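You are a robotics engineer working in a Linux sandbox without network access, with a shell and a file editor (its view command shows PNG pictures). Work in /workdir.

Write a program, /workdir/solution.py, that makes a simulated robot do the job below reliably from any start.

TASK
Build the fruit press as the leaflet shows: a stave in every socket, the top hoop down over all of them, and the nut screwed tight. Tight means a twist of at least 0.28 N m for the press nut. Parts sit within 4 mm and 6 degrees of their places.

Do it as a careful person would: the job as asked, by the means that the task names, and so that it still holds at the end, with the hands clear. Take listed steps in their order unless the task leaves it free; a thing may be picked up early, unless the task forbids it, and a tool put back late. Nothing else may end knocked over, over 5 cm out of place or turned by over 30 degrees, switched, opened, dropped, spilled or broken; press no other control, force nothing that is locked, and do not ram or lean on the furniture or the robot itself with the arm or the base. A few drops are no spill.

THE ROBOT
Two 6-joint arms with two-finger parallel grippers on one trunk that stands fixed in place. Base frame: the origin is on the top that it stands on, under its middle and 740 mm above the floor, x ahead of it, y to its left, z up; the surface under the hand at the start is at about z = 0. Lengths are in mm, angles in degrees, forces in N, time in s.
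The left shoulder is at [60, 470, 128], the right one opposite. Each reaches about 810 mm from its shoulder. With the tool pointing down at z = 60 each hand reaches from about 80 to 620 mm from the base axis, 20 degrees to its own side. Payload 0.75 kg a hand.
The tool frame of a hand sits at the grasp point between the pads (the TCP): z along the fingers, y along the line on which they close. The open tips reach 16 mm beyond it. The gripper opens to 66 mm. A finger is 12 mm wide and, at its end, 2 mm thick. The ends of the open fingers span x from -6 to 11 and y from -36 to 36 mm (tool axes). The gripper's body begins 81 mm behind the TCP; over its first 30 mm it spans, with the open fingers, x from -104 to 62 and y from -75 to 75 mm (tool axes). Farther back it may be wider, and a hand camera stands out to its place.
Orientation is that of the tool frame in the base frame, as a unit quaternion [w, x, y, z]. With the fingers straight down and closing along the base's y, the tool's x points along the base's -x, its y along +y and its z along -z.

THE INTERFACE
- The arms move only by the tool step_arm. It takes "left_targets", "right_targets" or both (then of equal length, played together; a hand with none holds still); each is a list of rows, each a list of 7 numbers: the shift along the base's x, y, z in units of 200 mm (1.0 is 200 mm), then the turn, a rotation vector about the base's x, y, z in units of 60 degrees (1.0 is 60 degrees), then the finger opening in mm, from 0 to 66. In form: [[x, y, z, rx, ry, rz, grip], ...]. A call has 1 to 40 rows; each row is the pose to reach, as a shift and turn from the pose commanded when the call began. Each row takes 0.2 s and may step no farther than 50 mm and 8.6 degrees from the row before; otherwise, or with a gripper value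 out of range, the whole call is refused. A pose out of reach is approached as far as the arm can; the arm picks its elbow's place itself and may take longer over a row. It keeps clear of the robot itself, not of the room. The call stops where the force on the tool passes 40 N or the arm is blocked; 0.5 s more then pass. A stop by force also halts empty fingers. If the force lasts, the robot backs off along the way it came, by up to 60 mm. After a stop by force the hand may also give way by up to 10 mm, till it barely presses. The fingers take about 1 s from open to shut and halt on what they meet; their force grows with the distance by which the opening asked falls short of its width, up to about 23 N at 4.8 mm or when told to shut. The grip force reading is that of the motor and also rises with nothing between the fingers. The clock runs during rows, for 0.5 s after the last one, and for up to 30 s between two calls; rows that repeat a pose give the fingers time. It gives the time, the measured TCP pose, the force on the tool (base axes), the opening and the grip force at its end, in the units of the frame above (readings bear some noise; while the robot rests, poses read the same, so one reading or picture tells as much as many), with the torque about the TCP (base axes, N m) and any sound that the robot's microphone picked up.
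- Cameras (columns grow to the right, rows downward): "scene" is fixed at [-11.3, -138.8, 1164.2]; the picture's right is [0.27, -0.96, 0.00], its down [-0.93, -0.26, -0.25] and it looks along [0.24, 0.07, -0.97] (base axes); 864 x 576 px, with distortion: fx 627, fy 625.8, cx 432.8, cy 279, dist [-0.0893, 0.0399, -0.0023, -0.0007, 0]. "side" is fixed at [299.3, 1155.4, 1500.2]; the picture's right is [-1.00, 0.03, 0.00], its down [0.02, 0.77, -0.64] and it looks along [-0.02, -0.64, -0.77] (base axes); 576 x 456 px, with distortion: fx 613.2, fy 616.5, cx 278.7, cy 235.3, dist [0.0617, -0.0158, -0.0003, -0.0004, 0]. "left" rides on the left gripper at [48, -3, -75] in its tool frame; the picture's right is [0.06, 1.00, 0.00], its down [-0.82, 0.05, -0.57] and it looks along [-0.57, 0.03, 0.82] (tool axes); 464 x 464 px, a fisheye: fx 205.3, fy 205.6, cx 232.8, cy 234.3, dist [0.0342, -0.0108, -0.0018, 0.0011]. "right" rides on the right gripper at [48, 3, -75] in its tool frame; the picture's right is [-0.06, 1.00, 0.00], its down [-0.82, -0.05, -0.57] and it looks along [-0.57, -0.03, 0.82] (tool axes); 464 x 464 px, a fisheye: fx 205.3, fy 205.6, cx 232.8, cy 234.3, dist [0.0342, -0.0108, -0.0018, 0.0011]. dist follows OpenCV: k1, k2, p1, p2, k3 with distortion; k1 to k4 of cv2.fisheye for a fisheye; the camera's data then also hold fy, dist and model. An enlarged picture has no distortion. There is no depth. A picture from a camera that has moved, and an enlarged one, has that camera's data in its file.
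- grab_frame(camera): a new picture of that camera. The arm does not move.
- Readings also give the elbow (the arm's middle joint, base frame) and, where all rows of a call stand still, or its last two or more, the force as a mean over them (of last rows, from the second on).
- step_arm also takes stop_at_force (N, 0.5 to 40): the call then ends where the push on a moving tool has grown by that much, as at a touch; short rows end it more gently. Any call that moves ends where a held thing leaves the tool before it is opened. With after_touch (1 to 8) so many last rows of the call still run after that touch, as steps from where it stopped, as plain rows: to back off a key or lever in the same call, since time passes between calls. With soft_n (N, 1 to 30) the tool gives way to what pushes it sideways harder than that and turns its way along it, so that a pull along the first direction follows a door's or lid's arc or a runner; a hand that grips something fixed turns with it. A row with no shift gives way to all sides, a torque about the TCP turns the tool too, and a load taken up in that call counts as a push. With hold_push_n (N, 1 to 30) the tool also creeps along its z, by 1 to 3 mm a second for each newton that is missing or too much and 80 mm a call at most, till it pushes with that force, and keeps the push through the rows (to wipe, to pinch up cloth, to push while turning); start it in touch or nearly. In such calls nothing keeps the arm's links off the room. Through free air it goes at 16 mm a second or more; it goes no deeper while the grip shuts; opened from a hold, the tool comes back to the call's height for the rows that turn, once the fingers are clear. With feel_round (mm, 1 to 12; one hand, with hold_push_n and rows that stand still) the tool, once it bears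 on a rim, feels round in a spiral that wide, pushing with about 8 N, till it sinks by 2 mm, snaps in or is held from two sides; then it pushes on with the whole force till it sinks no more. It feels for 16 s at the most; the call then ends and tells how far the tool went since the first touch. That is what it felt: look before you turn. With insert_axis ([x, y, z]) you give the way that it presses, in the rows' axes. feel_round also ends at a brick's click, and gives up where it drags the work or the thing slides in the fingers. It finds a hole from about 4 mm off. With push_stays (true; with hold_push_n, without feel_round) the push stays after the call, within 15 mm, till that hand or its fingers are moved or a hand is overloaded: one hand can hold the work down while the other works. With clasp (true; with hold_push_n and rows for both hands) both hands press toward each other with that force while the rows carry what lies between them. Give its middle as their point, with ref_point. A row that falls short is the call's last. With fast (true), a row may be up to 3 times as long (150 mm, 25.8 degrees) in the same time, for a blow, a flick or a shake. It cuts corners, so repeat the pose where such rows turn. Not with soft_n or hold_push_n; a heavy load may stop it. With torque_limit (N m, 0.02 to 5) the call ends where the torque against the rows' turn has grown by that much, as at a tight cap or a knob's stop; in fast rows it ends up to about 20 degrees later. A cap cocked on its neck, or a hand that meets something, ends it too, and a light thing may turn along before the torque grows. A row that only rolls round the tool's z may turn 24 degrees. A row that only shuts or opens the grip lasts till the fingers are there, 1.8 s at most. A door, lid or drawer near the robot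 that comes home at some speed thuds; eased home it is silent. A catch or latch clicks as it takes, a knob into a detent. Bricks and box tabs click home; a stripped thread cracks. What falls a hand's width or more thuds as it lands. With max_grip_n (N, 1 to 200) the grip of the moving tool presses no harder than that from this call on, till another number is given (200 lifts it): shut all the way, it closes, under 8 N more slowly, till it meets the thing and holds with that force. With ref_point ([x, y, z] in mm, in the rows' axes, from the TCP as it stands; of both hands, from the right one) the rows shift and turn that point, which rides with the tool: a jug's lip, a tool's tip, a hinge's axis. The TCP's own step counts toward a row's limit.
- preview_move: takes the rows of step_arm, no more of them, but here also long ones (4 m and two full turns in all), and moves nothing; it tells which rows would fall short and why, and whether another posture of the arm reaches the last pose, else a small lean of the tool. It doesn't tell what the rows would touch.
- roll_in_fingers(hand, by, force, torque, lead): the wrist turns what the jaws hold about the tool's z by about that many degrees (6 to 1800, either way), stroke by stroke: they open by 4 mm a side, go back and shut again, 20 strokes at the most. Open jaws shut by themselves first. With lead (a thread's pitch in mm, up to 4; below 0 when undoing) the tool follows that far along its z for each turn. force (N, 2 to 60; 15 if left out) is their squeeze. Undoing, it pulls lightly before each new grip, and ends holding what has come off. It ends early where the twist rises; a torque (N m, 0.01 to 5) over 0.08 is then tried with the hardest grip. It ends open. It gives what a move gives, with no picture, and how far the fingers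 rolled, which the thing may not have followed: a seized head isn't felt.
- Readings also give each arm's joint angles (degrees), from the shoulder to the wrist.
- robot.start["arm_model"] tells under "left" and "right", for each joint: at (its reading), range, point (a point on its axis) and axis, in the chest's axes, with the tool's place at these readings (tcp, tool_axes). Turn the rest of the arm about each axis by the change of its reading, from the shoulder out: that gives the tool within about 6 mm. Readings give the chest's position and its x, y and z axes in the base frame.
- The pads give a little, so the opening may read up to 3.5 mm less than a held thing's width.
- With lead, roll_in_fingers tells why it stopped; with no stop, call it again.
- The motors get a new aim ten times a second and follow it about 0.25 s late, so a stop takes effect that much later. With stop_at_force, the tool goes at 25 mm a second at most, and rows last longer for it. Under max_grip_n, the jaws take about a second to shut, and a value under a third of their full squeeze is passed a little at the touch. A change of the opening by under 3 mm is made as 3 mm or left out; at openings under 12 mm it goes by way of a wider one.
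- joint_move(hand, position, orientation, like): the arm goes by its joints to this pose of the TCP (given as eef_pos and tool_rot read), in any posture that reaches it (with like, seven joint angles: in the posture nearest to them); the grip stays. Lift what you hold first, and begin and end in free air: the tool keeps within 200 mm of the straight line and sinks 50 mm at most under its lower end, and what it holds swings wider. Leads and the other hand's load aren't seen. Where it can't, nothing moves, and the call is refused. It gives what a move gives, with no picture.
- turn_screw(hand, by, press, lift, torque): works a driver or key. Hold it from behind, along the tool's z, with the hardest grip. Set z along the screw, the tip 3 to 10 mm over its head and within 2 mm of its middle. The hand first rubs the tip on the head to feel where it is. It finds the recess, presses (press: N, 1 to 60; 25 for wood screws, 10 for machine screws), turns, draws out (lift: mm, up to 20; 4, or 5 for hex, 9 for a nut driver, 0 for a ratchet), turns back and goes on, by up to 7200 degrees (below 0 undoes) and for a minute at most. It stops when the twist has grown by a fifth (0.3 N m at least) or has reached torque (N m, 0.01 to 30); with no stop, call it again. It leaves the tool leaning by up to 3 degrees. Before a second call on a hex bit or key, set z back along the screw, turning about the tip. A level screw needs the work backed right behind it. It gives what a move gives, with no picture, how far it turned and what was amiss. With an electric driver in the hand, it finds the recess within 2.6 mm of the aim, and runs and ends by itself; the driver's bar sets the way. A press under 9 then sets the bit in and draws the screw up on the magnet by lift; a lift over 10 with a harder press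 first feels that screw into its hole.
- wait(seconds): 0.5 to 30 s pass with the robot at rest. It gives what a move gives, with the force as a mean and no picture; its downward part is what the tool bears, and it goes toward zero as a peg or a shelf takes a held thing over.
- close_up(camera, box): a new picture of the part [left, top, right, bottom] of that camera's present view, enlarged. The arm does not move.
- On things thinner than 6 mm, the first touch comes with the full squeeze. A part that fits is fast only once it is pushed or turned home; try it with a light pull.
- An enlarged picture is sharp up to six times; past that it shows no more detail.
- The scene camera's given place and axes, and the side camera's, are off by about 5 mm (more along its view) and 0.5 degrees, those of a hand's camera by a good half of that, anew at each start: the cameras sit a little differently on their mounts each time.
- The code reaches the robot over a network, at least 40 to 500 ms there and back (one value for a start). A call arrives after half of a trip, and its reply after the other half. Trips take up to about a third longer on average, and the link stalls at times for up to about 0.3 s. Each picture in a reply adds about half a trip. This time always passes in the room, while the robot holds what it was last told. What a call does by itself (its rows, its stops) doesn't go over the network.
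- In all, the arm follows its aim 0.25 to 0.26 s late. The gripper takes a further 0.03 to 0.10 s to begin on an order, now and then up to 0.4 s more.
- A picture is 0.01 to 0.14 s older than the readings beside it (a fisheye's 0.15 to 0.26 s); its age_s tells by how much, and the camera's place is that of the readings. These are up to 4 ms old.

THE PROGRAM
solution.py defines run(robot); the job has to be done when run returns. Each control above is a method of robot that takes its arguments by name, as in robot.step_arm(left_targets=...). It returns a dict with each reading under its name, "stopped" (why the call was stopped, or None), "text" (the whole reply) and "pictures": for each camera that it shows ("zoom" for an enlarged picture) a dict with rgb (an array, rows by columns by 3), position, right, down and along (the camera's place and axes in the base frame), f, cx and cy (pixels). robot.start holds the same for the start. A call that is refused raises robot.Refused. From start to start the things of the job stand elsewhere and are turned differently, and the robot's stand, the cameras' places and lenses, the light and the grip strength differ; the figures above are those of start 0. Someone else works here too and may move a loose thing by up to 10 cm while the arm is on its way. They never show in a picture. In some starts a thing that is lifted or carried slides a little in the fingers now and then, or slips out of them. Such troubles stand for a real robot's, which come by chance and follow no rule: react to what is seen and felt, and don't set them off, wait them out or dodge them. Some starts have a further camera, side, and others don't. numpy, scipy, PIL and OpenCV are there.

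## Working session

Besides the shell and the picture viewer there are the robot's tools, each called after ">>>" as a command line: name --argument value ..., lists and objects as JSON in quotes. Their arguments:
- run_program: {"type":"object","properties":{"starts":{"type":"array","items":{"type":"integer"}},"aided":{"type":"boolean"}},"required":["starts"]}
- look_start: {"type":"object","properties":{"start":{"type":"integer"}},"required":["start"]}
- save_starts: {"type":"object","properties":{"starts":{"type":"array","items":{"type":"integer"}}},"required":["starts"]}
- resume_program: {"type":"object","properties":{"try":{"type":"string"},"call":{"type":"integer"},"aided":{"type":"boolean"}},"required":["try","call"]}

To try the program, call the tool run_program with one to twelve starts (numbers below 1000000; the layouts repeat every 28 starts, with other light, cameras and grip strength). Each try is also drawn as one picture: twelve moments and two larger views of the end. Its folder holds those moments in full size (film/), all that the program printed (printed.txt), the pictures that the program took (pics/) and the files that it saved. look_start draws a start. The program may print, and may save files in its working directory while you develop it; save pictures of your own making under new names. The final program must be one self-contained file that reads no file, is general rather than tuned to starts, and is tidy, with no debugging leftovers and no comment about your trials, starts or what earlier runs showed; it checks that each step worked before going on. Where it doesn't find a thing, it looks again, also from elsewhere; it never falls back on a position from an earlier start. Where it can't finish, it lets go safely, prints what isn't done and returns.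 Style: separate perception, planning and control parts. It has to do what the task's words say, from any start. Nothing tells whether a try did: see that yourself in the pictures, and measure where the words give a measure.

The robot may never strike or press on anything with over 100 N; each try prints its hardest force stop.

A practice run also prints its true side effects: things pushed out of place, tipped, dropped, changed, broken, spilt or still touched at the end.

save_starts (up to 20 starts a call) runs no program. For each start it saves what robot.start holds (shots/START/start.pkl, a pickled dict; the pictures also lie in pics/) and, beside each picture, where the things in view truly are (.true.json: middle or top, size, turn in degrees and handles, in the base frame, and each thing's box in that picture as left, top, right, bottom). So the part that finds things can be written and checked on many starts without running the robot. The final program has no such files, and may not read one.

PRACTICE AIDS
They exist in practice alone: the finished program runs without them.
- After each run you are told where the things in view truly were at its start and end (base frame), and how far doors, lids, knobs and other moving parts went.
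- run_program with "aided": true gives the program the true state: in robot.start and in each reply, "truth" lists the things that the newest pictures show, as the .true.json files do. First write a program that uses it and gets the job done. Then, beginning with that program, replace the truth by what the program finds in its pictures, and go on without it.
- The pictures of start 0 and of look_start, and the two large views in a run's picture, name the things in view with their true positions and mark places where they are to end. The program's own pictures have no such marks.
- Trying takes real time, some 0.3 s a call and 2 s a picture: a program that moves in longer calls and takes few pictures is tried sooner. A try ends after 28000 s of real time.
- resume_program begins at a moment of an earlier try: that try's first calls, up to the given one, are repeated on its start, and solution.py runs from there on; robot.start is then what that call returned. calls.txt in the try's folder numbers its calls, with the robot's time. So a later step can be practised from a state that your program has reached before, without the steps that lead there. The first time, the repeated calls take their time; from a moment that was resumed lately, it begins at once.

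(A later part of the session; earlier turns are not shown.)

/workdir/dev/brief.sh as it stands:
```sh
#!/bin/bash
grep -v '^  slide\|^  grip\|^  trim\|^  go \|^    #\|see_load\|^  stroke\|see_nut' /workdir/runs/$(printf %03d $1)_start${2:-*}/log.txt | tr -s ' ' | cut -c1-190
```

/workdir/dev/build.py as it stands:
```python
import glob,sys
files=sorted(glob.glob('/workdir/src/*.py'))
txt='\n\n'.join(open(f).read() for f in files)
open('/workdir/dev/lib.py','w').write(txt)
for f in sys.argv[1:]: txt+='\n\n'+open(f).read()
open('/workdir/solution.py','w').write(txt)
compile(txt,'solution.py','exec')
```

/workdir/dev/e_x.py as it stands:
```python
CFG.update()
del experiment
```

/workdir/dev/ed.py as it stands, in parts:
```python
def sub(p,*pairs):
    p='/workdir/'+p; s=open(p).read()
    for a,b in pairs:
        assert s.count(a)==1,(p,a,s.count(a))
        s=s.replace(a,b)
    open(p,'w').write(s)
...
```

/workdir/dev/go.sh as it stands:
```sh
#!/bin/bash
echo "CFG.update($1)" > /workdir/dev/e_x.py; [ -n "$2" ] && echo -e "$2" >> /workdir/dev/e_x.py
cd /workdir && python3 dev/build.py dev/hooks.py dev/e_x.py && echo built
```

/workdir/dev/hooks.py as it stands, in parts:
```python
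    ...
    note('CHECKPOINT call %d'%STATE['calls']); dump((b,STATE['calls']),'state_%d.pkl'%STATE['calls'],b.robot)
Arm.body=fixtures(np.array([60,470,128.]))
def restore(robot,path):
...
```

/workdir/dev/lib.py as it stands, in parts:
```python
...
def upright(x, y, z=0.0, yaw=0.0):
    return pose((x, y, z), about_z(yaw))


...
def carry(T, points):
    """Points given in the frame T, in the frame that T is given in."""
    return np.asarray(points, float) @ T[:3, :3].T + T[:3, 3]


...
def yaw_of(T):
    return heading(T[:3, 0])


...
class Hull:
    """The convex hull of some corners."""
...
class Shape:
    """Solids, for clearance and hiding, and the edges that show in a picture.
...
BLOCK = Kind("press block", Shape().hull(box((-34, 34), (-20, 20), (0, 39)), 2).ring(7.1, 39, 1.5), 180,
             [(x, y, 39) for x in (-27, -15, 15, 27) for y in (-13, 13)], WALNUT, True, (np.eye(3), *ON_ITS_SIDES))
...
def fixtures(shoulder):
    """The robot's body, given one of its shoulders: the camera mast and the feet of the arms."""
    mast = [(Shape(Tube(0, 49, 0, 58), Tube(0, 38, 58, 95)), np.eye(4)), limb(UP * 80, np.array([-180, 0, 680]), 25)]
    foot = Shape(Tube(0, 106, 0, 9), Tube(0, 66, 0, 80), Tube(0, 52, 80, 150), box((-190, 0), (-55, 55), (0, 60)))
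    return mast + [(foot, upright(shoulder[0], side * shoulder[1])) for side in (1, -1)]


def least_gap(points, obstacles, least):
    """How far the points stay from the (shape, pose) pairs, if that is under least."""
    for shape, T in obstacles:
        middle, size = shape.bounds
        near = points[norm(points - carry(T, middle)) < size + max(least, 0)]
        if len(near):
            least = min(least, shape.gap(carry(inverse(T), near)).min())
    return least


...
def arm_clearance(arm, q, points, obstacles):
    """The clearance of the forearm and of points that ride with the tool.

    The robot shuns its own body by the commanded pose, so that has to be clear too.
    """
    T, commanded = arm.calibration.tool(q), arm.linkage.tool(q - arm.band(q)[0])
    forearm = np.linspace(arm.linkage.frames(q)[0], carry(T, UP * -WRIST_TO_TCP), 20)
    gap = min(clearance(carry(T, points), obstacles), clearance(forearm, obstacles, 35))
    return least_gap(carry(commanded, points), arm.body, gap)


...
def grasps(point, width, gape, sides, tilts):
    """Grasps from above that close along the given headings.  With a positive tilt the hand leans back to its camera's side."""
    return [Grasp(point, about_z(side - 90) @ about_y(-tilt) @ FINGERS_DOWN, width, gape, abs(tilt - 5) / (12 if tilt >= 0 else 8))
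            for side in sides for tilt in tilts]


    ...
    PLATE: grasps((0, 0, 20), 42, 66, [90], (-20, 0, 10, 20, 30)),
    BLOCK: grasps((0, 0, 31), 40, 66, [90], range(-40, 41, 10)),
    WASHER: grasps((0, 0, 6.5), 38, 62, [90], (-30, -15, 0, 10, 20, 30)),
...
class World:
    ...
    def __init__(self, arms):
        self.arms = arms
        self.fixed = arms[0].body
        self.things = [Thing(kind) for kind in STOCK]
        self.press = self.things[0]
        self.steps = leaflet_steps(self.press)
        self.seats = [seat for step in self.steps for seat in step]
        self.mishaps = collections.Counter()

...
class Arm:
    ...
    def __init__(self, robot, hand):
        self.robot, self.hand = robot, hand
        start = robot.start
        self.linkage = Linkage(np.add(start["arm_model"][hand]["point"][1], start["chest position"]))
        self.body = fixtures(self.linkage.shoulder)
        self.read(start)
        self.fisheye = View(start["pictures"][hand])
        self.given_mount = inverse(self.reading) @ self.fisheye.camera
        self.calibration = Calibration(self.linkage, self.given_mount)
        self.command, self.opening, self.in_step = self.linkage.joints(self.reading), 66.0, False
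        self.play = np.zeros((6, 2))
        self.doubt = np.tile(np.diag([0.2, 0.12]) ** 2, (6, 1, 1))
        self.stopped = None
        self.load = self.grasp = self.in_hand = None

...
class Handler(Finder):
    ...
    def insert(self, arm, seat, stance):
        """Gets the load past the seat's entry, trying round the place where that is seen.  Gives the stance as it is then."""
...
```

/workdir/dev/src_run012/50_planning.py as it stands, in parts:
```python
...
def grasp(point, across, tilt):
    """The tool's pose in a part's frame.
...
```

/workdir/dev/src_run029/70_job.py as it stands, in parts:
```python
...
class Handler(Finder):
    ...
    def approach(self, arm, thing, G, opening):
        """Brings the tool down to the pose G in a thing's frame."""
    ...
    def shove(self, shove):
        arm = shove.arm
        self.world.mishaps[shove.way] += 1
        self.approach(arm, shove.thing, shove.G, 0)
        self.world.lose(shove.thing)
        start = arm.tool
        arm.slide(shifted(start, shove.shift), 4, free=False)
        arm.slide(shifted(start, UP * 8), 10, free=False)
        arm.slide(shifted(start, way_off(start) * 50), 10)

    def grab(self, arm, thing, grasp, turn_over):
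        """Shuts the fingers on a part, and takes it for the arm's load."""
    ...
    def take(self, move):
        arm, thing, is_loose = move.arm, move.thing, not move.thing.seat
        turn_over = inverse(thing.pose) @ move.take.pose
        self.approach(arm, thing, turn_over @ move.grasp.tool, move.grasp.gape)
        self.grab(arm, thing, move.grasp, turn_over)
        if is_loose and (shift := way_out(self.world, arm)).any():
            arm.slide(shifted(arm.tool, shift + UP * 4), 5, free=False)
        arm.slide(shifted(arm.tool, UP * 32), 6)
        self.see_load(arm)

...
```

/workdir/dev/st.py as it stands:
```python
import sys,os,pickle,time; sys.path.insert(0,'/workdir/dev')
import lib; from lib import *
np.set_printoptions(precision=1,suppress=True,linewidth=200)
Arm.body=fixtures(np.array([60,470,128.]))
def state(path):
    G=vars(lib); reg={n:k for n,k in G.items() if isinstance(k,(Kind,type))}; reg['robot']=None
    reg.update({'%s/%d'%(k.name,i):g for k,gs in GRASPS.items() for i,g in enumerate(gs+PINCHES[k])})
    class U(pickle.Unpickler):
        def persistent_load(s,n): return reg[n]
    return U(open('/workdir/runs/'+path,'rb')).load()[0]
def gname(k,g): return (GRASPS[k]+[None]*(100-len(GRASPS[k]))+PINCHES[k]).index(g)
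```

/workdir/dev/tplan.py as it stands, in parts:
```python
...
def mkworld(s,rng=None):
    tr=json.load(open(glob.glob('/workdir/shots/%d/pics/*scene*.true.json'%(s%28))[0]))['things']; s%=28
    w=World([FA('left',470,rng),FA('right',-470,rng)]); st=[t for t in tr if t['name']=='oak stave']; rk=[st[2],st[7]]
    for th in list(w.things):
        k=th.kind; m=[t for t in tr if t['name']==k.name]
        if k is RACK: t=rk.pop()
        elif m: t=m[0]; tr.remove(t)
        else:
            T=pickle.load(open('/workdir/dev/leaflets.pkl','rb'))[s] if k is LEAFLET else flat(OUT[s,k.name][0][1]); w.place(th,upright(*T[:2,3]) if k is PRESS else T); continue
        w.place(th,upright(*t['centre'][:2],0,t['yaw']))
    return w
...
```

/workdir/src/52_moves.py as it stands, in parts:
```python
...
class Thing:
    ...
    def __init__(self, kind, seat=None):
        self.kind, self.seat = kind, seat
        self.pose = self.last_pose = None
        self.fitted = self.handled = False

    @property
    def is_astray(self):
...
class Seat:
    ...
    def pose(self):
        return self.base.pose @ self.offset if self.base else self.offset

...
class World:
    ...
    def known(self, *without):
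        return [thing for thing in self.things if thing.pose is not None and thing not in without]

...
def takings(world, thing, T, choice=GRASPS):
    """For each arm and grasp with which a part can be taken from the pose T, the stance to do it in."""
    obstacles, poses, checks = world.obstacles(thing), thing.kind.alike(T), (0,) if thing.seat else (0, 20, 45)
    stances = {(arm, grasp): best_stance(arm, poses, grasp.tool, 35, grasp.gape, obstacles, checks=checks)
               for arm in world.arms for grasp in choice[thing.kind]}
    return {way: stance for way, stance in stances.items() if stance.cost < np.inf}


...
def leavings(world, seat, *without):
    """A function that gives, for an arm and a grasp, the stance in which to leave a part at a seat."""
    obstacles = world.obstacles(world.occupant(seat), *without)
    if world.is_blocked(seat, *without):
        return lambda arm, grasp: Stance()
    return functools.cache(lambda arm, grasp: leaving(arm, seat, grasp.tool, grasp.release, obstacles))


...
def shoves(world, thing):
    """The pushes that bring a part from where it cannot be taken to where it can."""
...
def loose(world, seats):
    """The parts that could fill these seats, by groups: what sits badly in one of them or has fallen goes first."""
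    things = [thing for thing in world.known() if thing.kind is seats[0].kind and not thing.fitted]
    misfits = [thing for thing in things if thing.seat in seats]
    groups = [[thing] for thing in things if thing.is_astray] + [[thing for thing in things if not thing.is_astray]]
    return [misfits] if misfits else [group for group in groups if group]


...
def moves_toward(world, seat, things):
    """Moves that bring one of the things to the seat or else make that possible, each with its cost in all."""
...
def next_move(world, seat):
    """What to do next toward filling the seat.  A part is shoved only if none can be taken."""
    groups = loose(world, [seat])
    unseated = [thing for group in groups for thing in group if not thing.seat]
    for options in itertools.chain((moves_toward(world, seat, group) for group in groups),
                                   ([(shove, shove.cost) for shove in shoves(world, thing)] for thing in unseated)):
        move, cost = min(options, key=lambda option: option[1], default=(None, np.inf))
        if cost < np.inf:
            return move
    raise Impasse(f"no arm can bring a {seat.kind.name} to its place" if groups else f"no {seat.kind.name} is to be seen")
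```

```bash
cd /workdir; tail -20 src/70_job.py; cat src/00_head.py; grep -n "class Hull" -A28 src/10_geometry.py; dev/brief.sh 30 30 | tail -70
```

```text
        """Leaves both hands empty and clear of the work."""
        self.free_hands()
        for arm in self.arms * 2:
            with contextlib.suppress(Setback):
                self.park(arm)

    def undone(self):
        vacant = [f"a {seat.kind.name} is not fitted" for step in self.world.steps for seat in step if not self.world.filled(seat)]
        return vacant + self.doubts + ([] if self.is_tight else ["the press nut is not tight"])


def run(robot):
    builder = Builder(robot)
    try:
        builder.build()
    except TROUBLES as setback:
        print(f"Stopped: {setback}")
    finally:
        builder.withdraw()
    print("\n".join(f"Not done: {item}" for item in builder.undone()) or "The press is built and its nut is tight.")
"""Builds the fruit press of the leaflet with two arms.

Order of work: strainer disc, lower hoop, ten staves, top hoop, press plate,
two crossed press blocks, washer, press nut.

Lengths are in mm and angles in degrees.  A pose is a 4x4 matrix.  A part's own
frame sits at the middle of its underside, with z up.
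"""
import collections
import contextlib
import functools
import itertools

import cv2
import numpy as np
from scipy.optimize import least_squares
from scipy.spatial import ConvexHull
from scipy.spatial.transform import Rotation


class Setback(Exception):
    """A step did not work out."""


class Impasse(Setback):
    """There is nothing to be tried as things stand."""


# A fit to a picture that shows too little ends in a ValueError.
TROUBLES = Setback, ValueError
151:class Hull:
152-    """The convex hull of some corners."""
153-
154-    def __init__(self, corners):
155-        self.corners = np.asarray(corners, float)
156-        self.planes = np.unique(ConvexHull(self.corners).equations.round(6), axis=0)
157-
158-    def gap(self, points):
159-        return (points @ self.planes[:, :3].T + self.planes[:, 3]).max(1)
160-
161-    def hides(self, starts, rays, grow):
162-        height = starts @ self.planes[:, :3].T + self.planes[:, 3] - grow
163-        rate = rays @ self.planes[:, :3].T
164-        rate = np.where(np.abs(rate) < 1e-9, 1e-9, rate)
165-        crossing = -height / rate
166-        return np.where(rate < 0, crossing, 0).max(1).clip(0) < np.where(rate > 0, crossing, 1).min(1).clip(None, 1)
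167-
168-    def ridges(self):
169-        """Pairs of corners that share two faces."""
170-        on = np.abs(self.corners @ self.planes[:, :3].T + self.planes[:, 3]) < 1e-3
171-        return [(self.corners[i], self.corners[j]) for i, j in itertools.combinations(range(len(on)), 2)
172-                if (on[i] & on[j]).sum() >= 2]
173-
174-
175-def box(x, y, z):
176-    """The box that spans the three ranges."""
177-    return Hull(list(itertools.product(x, y, z)))
178-
179-
 peck=True r [ 0.4 -0.5 137.5] lean 1.3 w20.5 c369 t736 +2 
 MISFIT top hoop 0.24 [ 0.6 -0. 180. -0. -0.5 1.1]
CHECKPOINT call 373
MOVE press plate right grasp 2 cost 4.5 drop 66 from [ 363.8 -216. 0. ] to [ 0. 0. 55.] (6.5s)
 peck=True r [ 0.2 1.3 182.4] lean 0.8 w37.8 c391 t783 +4 
 MISFIT press plate 0.40 [ 0.4 0.6 60. -1.7 -0.3 1.2]
CHECKPOINT call 395
MOVE press block right grasp 5 cost 3.8 drop 24 from [ 237.1 -213.8 0. ] to [ 0. 0. 80.] (1.1s)
 peck=True r [ 0.7 0.9 181. ] lean 1.1 w39.1 c413 t829 +2 
 MISFIT press block 0.57 [ 0.6 -0.1 2. 0.3 -0.4 -1.8]
CHECKPOINT call 417
MOVE press block right grasp 1 cost 7.8 drop 0 from [ 133.6 -341.3 0. ] to [ 0. 0. 119.] (0.3s)
 ! step_arm None | right hand out of reach, approached as far as the arm can: row 3 (row 3: the arm would meet the robot's body; short by 5.0 mm and 0.0 degrees) right joints allow a turn ab
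SETBACK the right arm was stopped: out of reach c421 close_in/slide/follow/follow/follow
CHECKPOINT call 427
MOVE press block right grasp 2 cost 7.4 drop 0 from [ 145.8 -344.2 4.5] to [ 0. 0. 119.] (0.2s)
 ! step_arm None | right hand out of reach, approached as far as the arm can: row 4 (row 4: the arm would meet the robot's body; short by 5.0 mm and 0.0 degrees) right joints allow a turn ab
SETBACK the right arm was stopped: out of reach c431 close_in/slide/follow/follow/follow
CHECKPOINT call 437
MOVE press block right grasp 7 cost 7.7 drop 0 from [ 145. -344.2 4.5] to [ 0. 0. 119.] (0.3s)
 ! step_arm None | right hand out of reach, approached as far as the arm can: row 2 (row 2: the arm would meet the robot's body; short by 4.0 mm and 0.0 degrees) right joints allow a turn ab
SETBACK the right arm was stopped: out of reach c442 close_in/slide/follow/follow/follow
CHECKPOINT call 448
MOVE press block right grasp 6 cost 8.0 drop 0 from [ 145.7 -344.8 3.8] to [ 0. 0. 119.] (0.3s)
 ! step_arm None | right hand out of reach, approached as far as the arm can: row 3 (row 3: the arm would meet the robot's body; short by 10.0 mm and 1.0 degrees) right joints allow a turn a
SETBACK the right arm was stopped: out of reach c452 close_in/slide/follow/follow/follow
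CHECKPOINT call 458
MOVE press block right grasp 0 cost 8.7 drop 6 from [ 144.4 -344.4 4.4] to [ 0. 0. 119.] (0.3s)
 ! step_arm None | right hand out of reach, approached as far as the arm can: row 2 (row 2: the arm would meet the robot's body; short by 3.0 mm and 0.0 degrees) right joints allow a turn ab
SETBACK the right arm was stopped: out of reach c463 close_in/slide/follow/follow/follow
CHECKPOINT call 469
MOVE press block right grasp 8 cost 8.8 drop 6 from [ 146.9 -344.2 3.9] to [ 0. 0. 119.] (0.3s)
 ! step_arm None | right hand out of reach, approached as far as the arm can: row 3 (row 3: the arm would meet the robot's body; short by 3.0 mm and 0.0 degrees) right joints allow a turn ab
SETBACK the right arm was stopped: out of reach c473 close_in/slide/follow/follow/follow
CHECKPOINT call 479
MOVE press block right grasp 1 cost 9.3 drop 0 from [ 146.7 -344.3 3.2] to [ 0. 0. 119.] (0.3s)
 ! step_arm None | right hand out of reach, approached as far as the arm can: row 2 (row 2: the arm would meet the robot's body; short by 3.0 mm and 0.0 degrees) right joints allow a turn ab
SETBACK the right arm was stopped: out of reach c484 close_in/slide/follow/follow/follow
CHECKPOINT call 490
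MOVE press block right grasp 2 cost 9.3 drop 0 from [ 146. -344. 4.4] to [ 0. 0. 119.] (0.3s)
 ! step_arm None | right hand out of reach, approached as far as the arm can: row 3 (row 3: the arm would meet the robot's body; short by 7.0 mm and 0.0 degrees) right joints allow a turn ab
SETBACK the right arm was stopped: out of reach c494 close_in/slide/follow/follow/follow
CHECKPOINT call 500
MOVE press block right grasp 7 cost 9.7 drop 0 from [ 145.2 -344.3 4.5] to [ 0. 0. 119.] (0.2s)
 ! step_arm None | right hand out of reach, approached as far as the arm can: row 4 (row 4: the arm would meet the robot's body; short by 4.0 mm and 0.0 degrees) right joints allow a turn ab
SETBACK the right arm was stopped: out of reach c504 close_in/slide/follow/follow/follow
CHECKPOINT call 510
MOVE press block right grasp 3 cost 9.8 drop 0 from [ 145.7 -344.3 3.8] to [ 0. 0. 119.] (0.3s)
 ! step_arm None | right hand out of reach, approached as far as the arm can: row 4 (row 4: the arm would meet the robot's body; short by 11.0 mm and 1.0 degrees) right joints allow a turn a
SETBACK the right arm was stopped: out of reach c514 close_in/slide/follow/follow/follow
CHECKPOINT call 520
MOVE press block right grasp 6 cost 10.2 drop 0 from [ 143.7 -344.1 4.6] to [ 0. 0. 119.] (2.2s)
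 ! step_arm None | right hand out of reach, approached as far as the arm can: row 4 (row 4: the arm would meet the robot's body; short by 7.0 mm and 1.0 degrees) right joints allow a turn ab
SETBACK the right arm was stopped: out of reach c524 close_in/slide/follow/follow/follow
CHECKPOINT call 530
MOVE press block right grasp 5 cost 10.6 drop 0 from [ 144.4 -344.4 4.5] to [ 0. 0. 119.] (1.9s)
 ! step_arm None | right hand out of reach, approached as far as the arm can: row 4 (row 4: the arm would meet the robot's body; short by 12.0 mm and 1.0 degrees) right joints allow a turn a
SETBACK the right arm was stopped: out of reach c534 close_in/slide/follow/follow/follow
CHECKPOINT call 540
MOVE press block right grasp 0 cost 10.7 drop 6 from [ 143.6 -344.8 4.6] to [ 0. 0. 119.] (2.6s)
 ! step_arm None | right hand out of reach, approached as far as the arm can: row 3 (row 3: the arm would meet the robot's body; short by 6.0 mm and 0.0 degrees) right joints allow a turn ab
SETBACK the right arm was stopped: out of reach c545 close_in/slide/follow/follow/follow
 #222 candidates press block [(133, -339, 174), (326, 720, 0), (33, 720, 0), (65, 720, -180), (258, 721, 0)] 1.8s
 FOUND press block [ 133.6 -341.2 0. ] yaw 175 lean 0
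CHECKPOINT call 553
MOVE press block right grasp 8 cost 10.8 drop 6 from [ 133.6 -341.2 0. ] to [ 0. 0. 119.] (1.8s)
 ! step_arm None | right hand out of reach, approached as far as the arm can: row 4 (row 4: the arm would meet the robot's body; short by 8.0 mm and 1.0 degrees) right joints allow a turn ab
SETBACK the right arm was stopped: out of reach c557 close_in/slide/follow/follow/follow
SETBACK the press block could not be fitted c563 run/run/build/fill/fill
END calls 563 clock 1117 cpu 204
```

```bash
cd /workdir; cat > /tmp/p.py <<'EOF'
import sys; sys.path.insert(0,'/workdir/dev')
from ed import *
sub('src/50_planning.py',
('''def least_gap(points''','''def keep_outs(shoulder):
    """Where the robot lets no hand be commanded: its body, and a wide block round each foot."""
    block = Shape(Hull([(x, side * y, z) for x, y in ((110, 55), (88, 86), (45, 102), (-190, 125)) for side in (1, -1) for z in (0, 89)]))
    return fixtures(shoulder) + [(block, upright(shoulder[0], side * shoulder[1])) for side in (1, -1)]


def least_gap(points'''),
('''    return least_gap(carry(commanded, points), arm.body, gap)''','''    return least_gap(carry(commanded, points), arm.keep_outs, gap)'''))
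sub('src/60_control.py',('''        self.body = fixtures(self.linkage.shoulder)''','''        self.keep_outs = keep_outs(self.linkage.shoulder)'''))
sub('src/52_moves.py',('''        self.fixed = arms[0].body''','''        self.fixed = fixtures(arms[0].linkage.shoulder)'''),
('''    BLOCK: grasps((0, 0, 31), 40, 66, [90], range(-40, 41, 10)),''','''    BLOCK: grasps((0, 0, 31), 40, 66, [90], range(-40, 41, 10)) + grasps((0, 0, 31), 40, 52, [90], (-50, -40, -20, 0, 20, 40, 50)),'''))
EOF
python3 /tmp/p.py; sed -i 's/^Arm.body=fixtures/Arm.keep_outs=keep_outs/' dev/hooks.py dev/st.py; grep -n "\.body" src/*.py dev/*.py | grep -v lib.py; python3 dev/build.py; cat dev/tplan.py | head -40
```

```text
from fitgeo import *; import pickle,json,glob,time
OUT={**pickle.load(open('/tmp/find_0.pkl','rb'))[2],**pickle.load(open('/tmp/find_14.pkl','rb'))[2]}
class FA:
    body=fixtures(np.array([60,470,128.]))
    def band(s,q): return np.zeros(6),np.zeros(6)
    def __init__(s,hand,y,rng=None):
        s.hand=hand; s.linkage=Linkage([60,y,128]); s.calibration=Calibration(s.linkage,np.eye(4))
        if rng is not None: s.calibration.values[:6]+=rng.normal(size=6)*1.7
def mkworld(s,rng=None):
    tr=json.load(open(glob.glob('/workdir/shots/%d/pics/*scene*.true.json'%(s%28))[0]))['things']; s%=28
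    w=World([FA('left',470,rng),FA('right',-470,rng)]); st=[t for t in tr if t['name']=='oak stave']; rk=[st[2],st[7]]
    for th in list(w.things):
        k=th.kind; m=[t for t in tr if t['name']==k.name]
        if k is RACK: t=rk.pop()
        elif m: t=m[0]; tr.remove(t)
        else:
            T=pickle.load(open('/workdir/dev/leaflets.pkl','rb'))[s] if k is LEAFLET else flat(OUT[s,k.name][0][1]); w.place(th,upright(*T[:2,3]) if k is PRESS else T); continue
        w.place(th,upright(*t['centre'][:2],0,t['yaw']))
    return w
def tilt(g): G=g.tool; return '%s%d'%('w' if g.width==28 and g.gape<50 else '',round(np.sign(-G[2,0])*np.degrees(np.arccos(-G[2,2]))))
def do(w,seat):
    line=''
    for k in range(4):
        try: m=next_move(w,seat)
        except Setback as e: return line+' FAIL'
        if isinstance(m,Shove): line+=' SHOVE %s %s:%.0f'%(m.arm.hand[0],m.shift.round(),m.cost); m.thing.pose=shifted(m.thing.pose,m.shift-12*unit(m.shift)); continue
        if isinstance(m,Swap): return line+' SWAP'
        line+=' %s%s:%.0f'%(m.arm.hand[0].upper(),tilt(m.grasp),m.cost)+('d%d'%m.leave.drop if m.leave.drop else ''); m.thing.pose=m.leave.pose; m.thing.seat=m.seat
        if m.seat is seat: m.thing.fitted=True; return line
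    return line+' LOOP'
if __name__=='__main__':
  for s in map(int,sys.argv[1:]):
    w=mkworld(s,np.random.default_rng(s) if s>=28 else None); line='%2d'%s; t0=time.time()
    for step in w.steps:
        line+=' |'+step[0].kind.name.split()[-1][:2]; left=list(step)
        while left:
            seat=hardest(w,left); left.remove(seat); line+=do(w,seat)+(',' if left else '')
    print(line,'%.0fs'%(time.time()-t0),flush=True)
```

```bash
cd /workdir; cat > /tmp/p.py <<'EOF'
import sys; sys.path.insert(0,'/workdir/dev')
from ed import *
sub('src/52_moves.py',
('''    """What to do next toward filling the seat.  A part is shoved only if none can be taken."""
    groups = loose(world, [seat])
    unseated = [thing for group in groups for thing in group if not thing.seat]
    for options in itertools.chain((moves_toward(world, seat, group) for group in groups),
                                   ([(shove, shove.cost) for shove in shoves(world, thing)] for thing in unseated)):
''','''    """What to do next toward filling the seat.  A part is shoved only if taking it keeps failing, or none can be taken."""
    def pushes(things):
        return ([(shove, shove.cost) for shove in shoves(world, thing)] for thing in things if not thing.seat)

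    groups = loose(world, [seat])
    things = [thing for group in groups for thing in group]
    for options in itertools.chain(pushes(thing for thing in things if thing.misses >= 3),
                                   (moves_toward(world, seat, group) for group in groups), pushes(things)):
'''),
('''        self.fitted = self.handled = False
''','''        self.fitted = self.handled = False
        self.misses = 0
'''))
sub('src/70_job.py',
('''        self.world.mishaps[shove.way] += 1
''','''        self.world.mishaps[shove.way] += 1
        shove.thing.misses = 0
'''),
('''        self.approach(arm, thing, turn_over @ move.grasp.tool, move.grasp.gape)
        self.grab(arm, thing, move.grasp, turn_over)
        if is_loose''','''        thing.misses += 1
        self.approach(arm, thing, turn_over @ move.grasp.tool, move.grasp.gape)
        self.grab(arm, thing, move.grasp, turn_over)
        thing.misses = 0
        if is_loose'''))
EOF
python3 /tmp/p.py; sed -i 's/^Arm.keep_outs=\(.*\)$/Arm.keep_outs=\1; Thing.misses=0/' dev/hooks.py dev/st.py; sed -i 's/    body=fixtures/    keep_outs=keep_outs/' dev/tplan.py; grep -n keep_outs dev/hooks.py dev/st.py dev/tplan.py; python3 dev/build.py
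cat > /tmp/t.py <<'EOF'
from st import *
for f in ('state_417','state_427','state_437'):
    b=state('030_start30/%s.pkl'%f); w=b.world; w.mishaps.clear()
    seat=w.steps[7][0]; th=[t for t in w.known() if t.kind is BLOCK and not t.fitted][0]
    print(f,th.pose[:3,3],yaw_of(th.pose))
    t=time.time(); tk=takings(w,th,th.pose); print([(a.hand[0],gname(BLOCK,g),round(s.cost,1)) for (a,g),s in tk.items()])
    lv=leavings(w,seat); print([(a.hand[0],gname(BLOCK,g),round(lv(a,g).cost,1)) for (a,g),s in tk.items()])
    try:
        m=next_move(w,seat); print(type(m).__name__,m.arm.hand,m.cost,getattr(m,'seat',None) is seat, gname(BLOCK,m.grasp) if hasattr(m,'grasp') else m.shift,time.time()-t)
    except Setback as e: print(e)
    t=time.time(); sh=sorted(shoves(w,th),key=lambda s:s.cost); print(len(sh),[(s.arm.hand[0],s.shift.round(),round(s.cost,1)) for s in sh[:4]],time.time()-t)
EOF
cd dev; export OMP_NUM_THREADS=1 PYTHONPATH=/workdir/dev:$PYTHONPATH; python3 /tmp/t.py
```

```text
dev/hooks.py:105:Arm.keep_outs=keep_outs(np.array([60,470,128.])); Thing.misses=0
dev/st.py:4:Arm.keep_outs=keep_outs(np.array([60,470,128.])); Thing.misses=0
dev/tplan.py:4:    keep_outs=keep_outs(np.array([60,470,128.]))
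state_417 [ 133.6 -341.3    0. ] 174.53352018601828
[]
[]
Shove right 4.256057049100703 False [ 62.8 -23.3   0. ] 25.086557626724243
76 [('r', array([ 63., -23.,   0.]), np.float64(4.3)), ('r', array([67., -6.,  0.]), np.float64(4.5)), ('r', array([ 91., -34.,   0.]), np.float64(4.7)), ('r', array([66., 11.,  0.]), np.float64(4.7))] 23.014981746673584
state_427 [ 145.8 -344.2    4.5] 174.82974503352276
[('r', 9, np.float64(2.3)), ('r', 15, np.float64(7.9))]
[('r', 9, np.float64(2.6)), ('r', 15, np.float64(2.8))]
Move right 11.789065287737188 True 9 3.7424139976501465
70 [('r', array([ 63., -23.,   0.]), np.float64(4.4)), ('r', array([ 91., -33.,   0.]), np.float64(4.8)), ('r', array([67., -6.,  0.]), np.float64(4.8)), ('r', array([66., 12.,  0.]), np.float64(4.9))] 22.415760040283203
state_437 [ 145.  -344.2    4.5] 174.88385320309206
[('r', 9, np.float64(1.9)), ('r', 15, np.float64(6.8))]
[('r', 9, np.float64(2.6)), ('r', 15, np.float64(2.8))]
Move right 11.439038956780628 True 9 3.508549928665161
73 [('r', array([ 63., -23.,   0.]), np.float64(4.4)), ('r', array([ 91., -33.,   0.]), np.float64(4.8)), ('r', array([66., 12.,  0.]), np.float64(4.8)), ('r', array([67., -6.,  0.]), np.float64(4.8))] 22.56151247024536
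```

```bash
cd /workdir; dev/go.sh "restore='030_start30/state_417.pkl',fills=99"
```

```text
built
```

>>> resume_program --try "030_start30" --call 417

```text
start 30: the program ran to its end; ended at 1128 s after 88 calls; force stops 0; side effects: none; picture: runs/033_start30/film.png
truly, at the start (base frame, mm): strainer disc middle [165.0, -11.0, 8.0], turned 70.0 degrees; lower hoop middle [461.0, 418.0, 10.0], turned 70.0 degrees; top hoop middle [394.0, -496.0, 10.0], turned -73.0 degrees; oak stave middle [178.0, 137.0, 61.0], turned 7.0 degrees; oak stave middle [223.0, 143.0, 61.0], turned 7.0 degrees; oak stave middle [268.0, 149.0, 61.0], turned 7.0 degrees; oak stave middle [312.0, 154.0, 61.0], turned 7.0 degrees; oak stave middle [357.0, 160.0, 61.0], turned 7.0 degrees; oak stave middle [250.0, 228.0, 61.0], turned 9.0 degrees; oak stave middle [294.0, 235.0, 61.0], turned 9.0 degrees; oak stave middle [339.0, 242.0, 61.0], turned 9.0 degrees; oak stave middle [383.0, 249.0, 61.0], turned 9.0 degrees; oak stave middle [428.0, 256.0, 61.0], turned 9.0 degrees; press plate middle [365.0, -215.0, 13.0], turned 63.0 degrees; press block middle [237.0, -212.0, 20.0], turned 174.0 degrees; press block middle [134.0, -339.0, 20.0], turned -6.0 degrees
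truly, at the end (base frame, mm): strainer disc middle [309.0, -20.0, 48.0], turned 117.0 degrees; lower hoop middle [310.0, -20.0, 72.0], turned 84.0 degrees; top hoop middle [311.0, -20.0, 144.0], turned 17.0 degrees; oak stave middle [328.0, -75.0, 95.0], turned -72.0 degrees; oak stave middle [357.0, -54.0, 95.0], turned -36.0 degrees; oak stave middle [368.0, -20.0, 95.0], turned 0.0 degrees; oak stave middle [357.0, 14.0, 95.0], turned 36.0 degrees; oak stave middle [292.0, -76.0, 95.0], turned 72.0 degrees; oak stave middle [328.0, 35.0, 95.0], turned 72.0 degrees; oak stave middle [263.0, -54.0, 95.0], turned 36.0 degrees; oak stave middle [292.0, 35.0, 95.0], turned 108.0 degrees; oak stave middle [263.0, 14.0, 95.0], turned -36.0 degrees; oak stave middle [252.0, -20.0, 95.0], turned 0.0 degrees; press plate middle [311.0, -20.0, 68.0], turned 82.0 degrees; press block middle [311.0, -20.0, 100.0], turned -90.0 degrees; press block middle [310.0, -19.0, 139.0], turned 179.0 degrees
Setback: no arm can bring a press nut to its place
Setback: no arm can bring a press nut to its place
Setback: no arm can bring a press nut to its place
Stopped the press nut could not be fitted
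['a press nut is not fitted', 'the press nut is not tight']
```

```bash
cd /workdir; dev/brief.sh 33 30; grep -h "FOUND" runs/030_start30/log.txt | head -14
```

```text
CHECKPOINT call 417
SHOVE press block right cost 4.3 from [ 133.6 -341.3 0. ] by [ 62.8 -23.3 0. ] (20.0s)
CHECKPOINT call 427
 #2 candidates press block [(186, -356, 166), (33, 720, 1), (64, 720, 0), (235, 720, 0), (258, 721, 180)] 1.9s
 FOUND press block [ 186.5 -358. 0. ] yaw 166 lean 0
MOVE press block right grasp 10 cost 8.7 drop 6 from [ 186.5 -358. 0. ] to [ 0. 0. 119.] (0.6s)
 peck=False r [ 0.6 0.8 190.4] lean 1.2 w39.4 c453 t934 +7 
 peck=True r [ 1.8 0.2 181.7] lean 1.0 w39.4 c460 t942 +5 
 MISFIT press block 0.35 [ 1.6 0.4 179.2 -1. 0.1 -0.8]
CHECKPOINT call 464
MOVE washer right grasp 4 cost 3.0 drop 6 from [ 10. 152.9 0. ] to [ 0. 0. 158.] (0.6s)
 peck=True r [ -1. 0.9 182.3] lean 1.0 w36.0 c482 t986 +5 
 MISFIT washer 0.44 [ 0.1 -0.1 60. -0.9 -0.2 2. ]
CHECKPOINT call 486
SHOVE press nut left cost 4.0 from [119.2 344.9 0. ] by [76.4 59.7 0. ] (25.0s)
CHECKPOINT call 496
 #20 candidates press nut [(158, 388, 33)] 1.5s
 FOUND press nut [155.9 387.3 0. ] yaw 32 lean 0
SETBACK no arm can bring a press nut to its place c499 fill/persist/advance/next_move/next_move
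CHECKPOINT call 501
SETBACK no arm can bring a press nut to its place c501 fill/persist/advance/next_move/next_move
CHECKPOINT call 503
SETBACK no arm can bring a press nut to its place c503 fill/persist/advance/next_move/next_move
SETBACK the press nut could not be fitted c505 run/resumed/build/fill/fill
END calls 505 clock 1051 cpu 142
  FOUND press [314.7 -23.3   0. ] yaw 0 lean 0
  FOUND rack [336. 242.   0.] yaw 9 lean 0
  FOUND rack [264.  148.5   0. ] yaw 7 lean 0
  FOUND leaflet [ 502.8 -321.7    0. ] yaw 1 lean 0
  FOUND top hoop [ 391.7 -495.7    0. ] yaw 0 lean 0
  FOUND lower hoop [458.7 417.9   0. ] yaw -0 lean 0
  FOUND press plate [ 363.8 -216.     0. ] yaw 0 lean 0
  FOUND strainer disc [161.6 -11.1   0. ] yaw -0 lean 0
  FOUND press block [ 133.6 -341.3    0. ] yaw 175 lean 0
  FOUND press block [ 237.1 -213.8    0. ] yaw 174 lean 0
  FOUND press nut [119.2 344.9   0. ] yaw 23 lean 0
  FOUND washer [ 10.  152.9   0. ] yaw 0 lean 0
  FOUND press block [ 133.6 -341.2    0. ] yaw 175 lean 0
```

View /workdir/runs/033_start30/film.png

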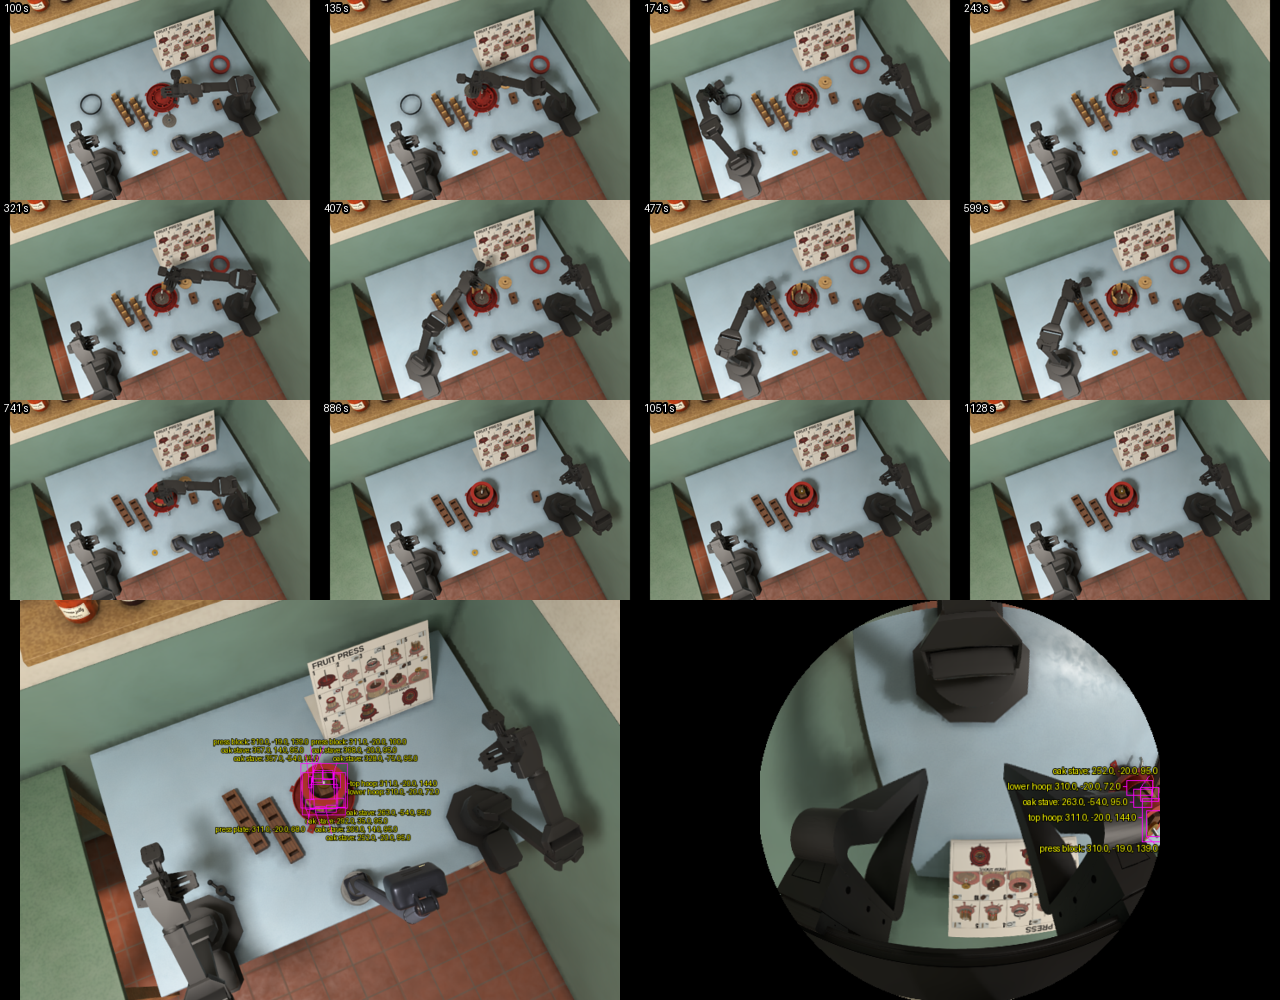

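```bash
cd /workdir; cat src/20_parts.py | sed -n 1,166p
```

```text
# =============================================================================
# The things, with their measures
# =============================================================================

FLOOR, SOCKET_TOP, COLLAR_TOP, RIM_TOP, SPINDLE_TOP = 40.0, 59.0, 66.1, 53.8, 192.0
STAVE_LENGTH, STAVE_CIRCLE = 110.0, 57.6
RACK_FLOOR, RACK_TOP, RACK_SLOTS = 6.0, 30.0, (-90, -45, 0, 45, 90)
THREAD_START, NUT_SEAT = 179.0, 167.0


def press_rims():
    """The pan with its spout, the collar and the spindle."""
    shape = Shape(Tube(0, 101.2, 0, FLOOR), Tube(98, 101.2, 0, RIM_TOP), Tube(72.3, 75, FLOOR, COLLAR_TOP),
                  Tube(0, 6, FLOOR, SPINDLE_TOP - 1), box((-126, -100), (-4, 4), (0, 42)))
    shape.ring(101.2, RIM_TOP, 4).ring(98, RIM_TOP, 4, darker=-1)
    shape.ring(75, COLLAR_TOP, 4, darker=1).ring(72.3, COLLAR_TOP, 4, darker=-1)
    return shape.ring(5, SPINDLE_TOP, 1).barrel(6, UP * (SPINDLE_TOP - 45), UP * (SPINDLE_TOP - 3))


@functools.cache
def press_shape(filled=()):
    """The whole base with its four feet and ten sockets, and with staves in the sockets at these yaws."""
    shape = press_rims()
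    for yaw in filled:
        shape.hull(Hull(stave_solid(STAVE_CIRCLE, FLOOR).corners @ about_z(yaw).T), 8)
    for k in range(10):
        R = about_z(36 * k)
        for radius, side in ((49.7, -1), (52.1, 1)):
            shape.line(R @ (radius, -15, SOCKET_TOP + 1.1), R @ (radius, 15, SOCKET_TOP + 1.1), 4, side * R[:, 0])
        for side in (-1, 1):
            shape.line(R @ (52.6, 14.5 * side, SOCKET_TOP), R @ (64.4, 14.5 * side, SOCKET_TOP), 2.5, -side * R[:, 1])
    for k in range(4):
        foot = np.array([(106, -9, 4), (122, -9, 4), (122, 9, 4), (106, 9, 4)]) @ about_z(45 + 90 * k).T
        shape.solids.append(Hull(np.r_[foot, foot * (1, 1, 0)]))
        for a, b in zip(foot, foot[1:]):
            shape.line(a, b, 3)
    return shape


def stave_solid(x=0.0, z=0.0):
    levels = ((0, 2), (4, 0), (STAVE_LENGTH - 4, 0), (STAVE_LENGTH, 2))
    return Hull([(x + i * (5 - cut), j * (14 - cut), z + level) for i in (-1, 1) for j in (-1, 1) for level, cut in levels])


def stave_shape():
    """Its short edges tell as much as its long ones, so they get as many samples."""
    shape = Shape(stave_solid())
    for a, b in shape.solids[0].ridges():
        shape.line(a, b, max(0.6, norm(b - a) / 20))
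    return shape


@functools.cache
def rack_shape(filled):
    """A rack with staves in these of its slots."""
    shape = Shape().hull(box((-111.8, 111.8), (-23.3, 23.3), (0, RACK_TOP)), 4)
    for x in RACK_SLOTS:
        if x in filled:
            shape.hull(stave_solid(x, RACK_FLOOR), 4)
        else:
            rim = np.array([(x - 6, -15.2), (x + 6, -15.2), (x + 6, 15.2), (x - 6, 15.2)])
            for a, b in zip(rim, np.roll(rim, 1, 0)):
                shape.line((*a, RACK_TOP), (*b, RACK_TOP))
    return shape


def nut_shape():
    shape = Shape().tube(6.45, 16, 0, 22, 1.5)
    for side in (-1, 1):
        x = 43.0 * side
        shape.solids += [Hull([(a * side, *p[:2] + (0, 16)) for a in (15, 38) for p in circle(4.7, 0)]),
                         Hull(np.r_[circle(5, 8, x=x), circle(8.5, 13, x=x), circle(8.5, 19, x=x), circle(5, 24, x=x)])]
        shape.barrel(4.8, (17 * side, 0, 16), (34 * side, 0, 16))
        shape.ring(8.5, 13, 2, x=x).ring(8.5, 19, 2, x=x).ring(5, 24, 2, x=x)
    return shape


def leaflet_shape():
    corners = [(0, -210, 0), (0, 210, 0), (140, 210, 262), (140, -210, 262)]
    shape = Shape(Hull(corners + [(188, -210, 0), (188, 210, 0)]))
    for a, b in zip(corners, corners[1:] + corners[:1]):
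        shape.line(a, b, 10)
    return shape


def foot_plates(shoulders):
    """The rims of the plates on which the arms stand, without their rear sides."""
    shape, rim = Shape(), circle(110.4, 4.5, 8) @ about_z(-157.5).T
    for shoulder in shoulders:
        for a, b in itertools.pairwise(rim + shoulder * (1, 1, 0)):
            shape.line(a, b, 6)
    return shape


def finger_shape(width):
    """Both fingers in the tool's frame, with the edges of their ends."""
    shape = Shape()
    for side in (-1, 1):
        def at(x, out, z):
            return x, side * (width / 2 + out), z

        levels = ((16, -1.6, 8.5, 0, 1.7), (-36, -20, 22, 4, 25.5), (-52, -27, 31, 7, 29), (-76, -19, 25, 7, 29))
        shape.solids.append(Hull([at(x, out, z) for z, *xs, inner, outer in levels for x in xs for out in (inner, outer)]))
        shape.line(at(-1.6, 0, 16), at(8.5, 0, 16), 0.5)
        shape.line(at(-1.6, 0, 16), at(-15.3, 3.9, -24), 1.5).line(at(8.5, 1.7, 16), at(16.8, 19.4, -24), 1.5)
    return shape


class Kind:
    """A kind of thing: its shape, the turn after which it looks the same (0 if round) and its colour.

    The colour is given as ranges of warmth, greenness and lightness against the
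    table's, and shows at the face points.  It may stand at any yaw unless a range is given.
    Its rests are the ways in which it can lie on the table, the handiest first.
    """

    def __init__(self, name, shape, period, faces, colour, reversible=False, rests=(np.eye(3),), yaws=None):
        self.name, self.shape, self.period, self.colour, self.rests = name, shape, period, colour, rests
        self.faces = np.asarray(faces, float)
        self.flips = [np.eye(4), pose(2 * shape.bounds[0], about_y(180))][:1 + reversible]
        self.yaws = yaws or (0, period or 1)

    def alike(self, T):
        """The poses in which it takes the same room as at T."""
        return [U @ flip for U in turned(T, self.period) for flip in self.flips]

    def middle(self, T):
        return carry(T, self.shape.bounds[0])

    def righted(self, T):
        """The same pose with a reversible thing's z pointing up rather than down."""
        return max((T @ flip for flip in self.flips), key=lambda U: U[2, 2])

    def spread(self, T, lean, yaw, side, height):
        """How far off a pose may be; the yaw of a round thing that lies level is left alone."""
        return lean, lean, yaw if self.period or abs(T[2, 2]) < 0.99 else 0.01, side, side, height


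RED = (0.9, 2.0), (-0.75, -0.25), (-2.0, -0.3)
OAK = (0.6, 1.1), (0.0, 0.13), (-0.8, 0.2)
WALNUT = (0.5, 1.05), (-0.14, 0.0), (-1.6, -0.45)
BLACK = (-0.15, 0.35), (-0.08, 0.08), (-3.0, -0.55)
STEEL = (0.12, 0.45), (-0.08, 0.08), (-1.2, 0.4)
BRASS = (0.4, 1.8), (0.12, 0.45), (-1.1, 0.4)
PAPER = (0.15, 0.5), (-0.08, 0.08), (-0.45, 0.6)

UPSIDE_DOWN, ON_ITS_SIDES = about_y(180), (about_y(90), about_y(90) @ about_z(90))

RIMS = press_rims()
PRESS = Kind("press", press_shape(), 36, np.r_[circle(87, FLOOR), circle(68, SOCKET_TOP)], RED)
FEET = Kind("press", PRESS.shape, 90, np.r_[circle(119, 4, 4), circle(106, 4, 4)] @ about_z(45).T, RED)
RACK = Kind("rack", rack_shape(RACK_SLOTS), 180, [(x, y, 116) for x in RACK_SLOTS for y in (-6, 6)], OAK)
EMPTY_RACK = Kind("rack", rack_shape(()), 180, [(x, y, RACK_TOP) for x in (-70, 25, 70) for y in (-19, 19)], WALNUT)
STRAINER = Kind("strainer disc", Shape().tube(6.75, 46, 0, 3, 2).tube(6.75, 14, 3, 15, 1.5), 0, circle(35, 3), STEEL)
LOWER_HOOP = Kind("lower hoop", Shape().tube(65.35, 68.5, 0, 20), 0, circle(67, 20, 24), BLACK, True)
STAVE = Kind("stave", stave_shape(), 180, [(0, y, STAVE_LENGTH) for y in (-8, 0, 8)], OAK, True, ON_ITS_SIDES)
TOP_HOOP = Kind("top hoop", Shape(Tube(48.5, 68.3, 0, 19), Tube(46.8, 70, 0, 2)).ring(48.7, 19).ring(68.1, 19).ring(70, 0),
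                0, circle(58, 19), RED)
PLATE = Kind("press plate", Shape().tube(7.1, 45, 0, 12, 2).tube(7.1, 21, 12, 25, 1.5), 0, circle(35, 12), OAK)
BLOCK = Kind("press block", Shape().hull(box((-34, 34), (-20, 20), (0, 39)), 2).ring(7.1, 39, 1.5), 180,
             [(x, y, 39) for x in (-27, -15, 15, 27) for y in (-13, 13)], WALNUT, True, (np.eye(3), *ON_ITS_SIDES))
WASHER = Kind("washer", Shape().tube(6.75, 19, 0, 9, 1.5), 0, circle(13, 9), BRASS, True)
NUT = Kind("press nut", nut_shape(), 180, np.r_[circle(11, 22, 4), [(x, 0, 22) for x in (-43, -26, 26, 43)]], BLACK)
LEAFLET = Kind("leaflet", leaflet_shape(), 360,
               [(0.47 * a, y, 0.88 * a) for a in (8, 80, 150, 220, 289) for y in (-202, -100, 0, 100, 202)], PAPER, yaws=(-45, 45))
STOCK = (PRESS, RACK, RACK, LEAFLET, TOP_HOOP, LOWER_HOOP, PLATE, STRAINER, BLOCK, BLOCK, NUT, WASHER)
```

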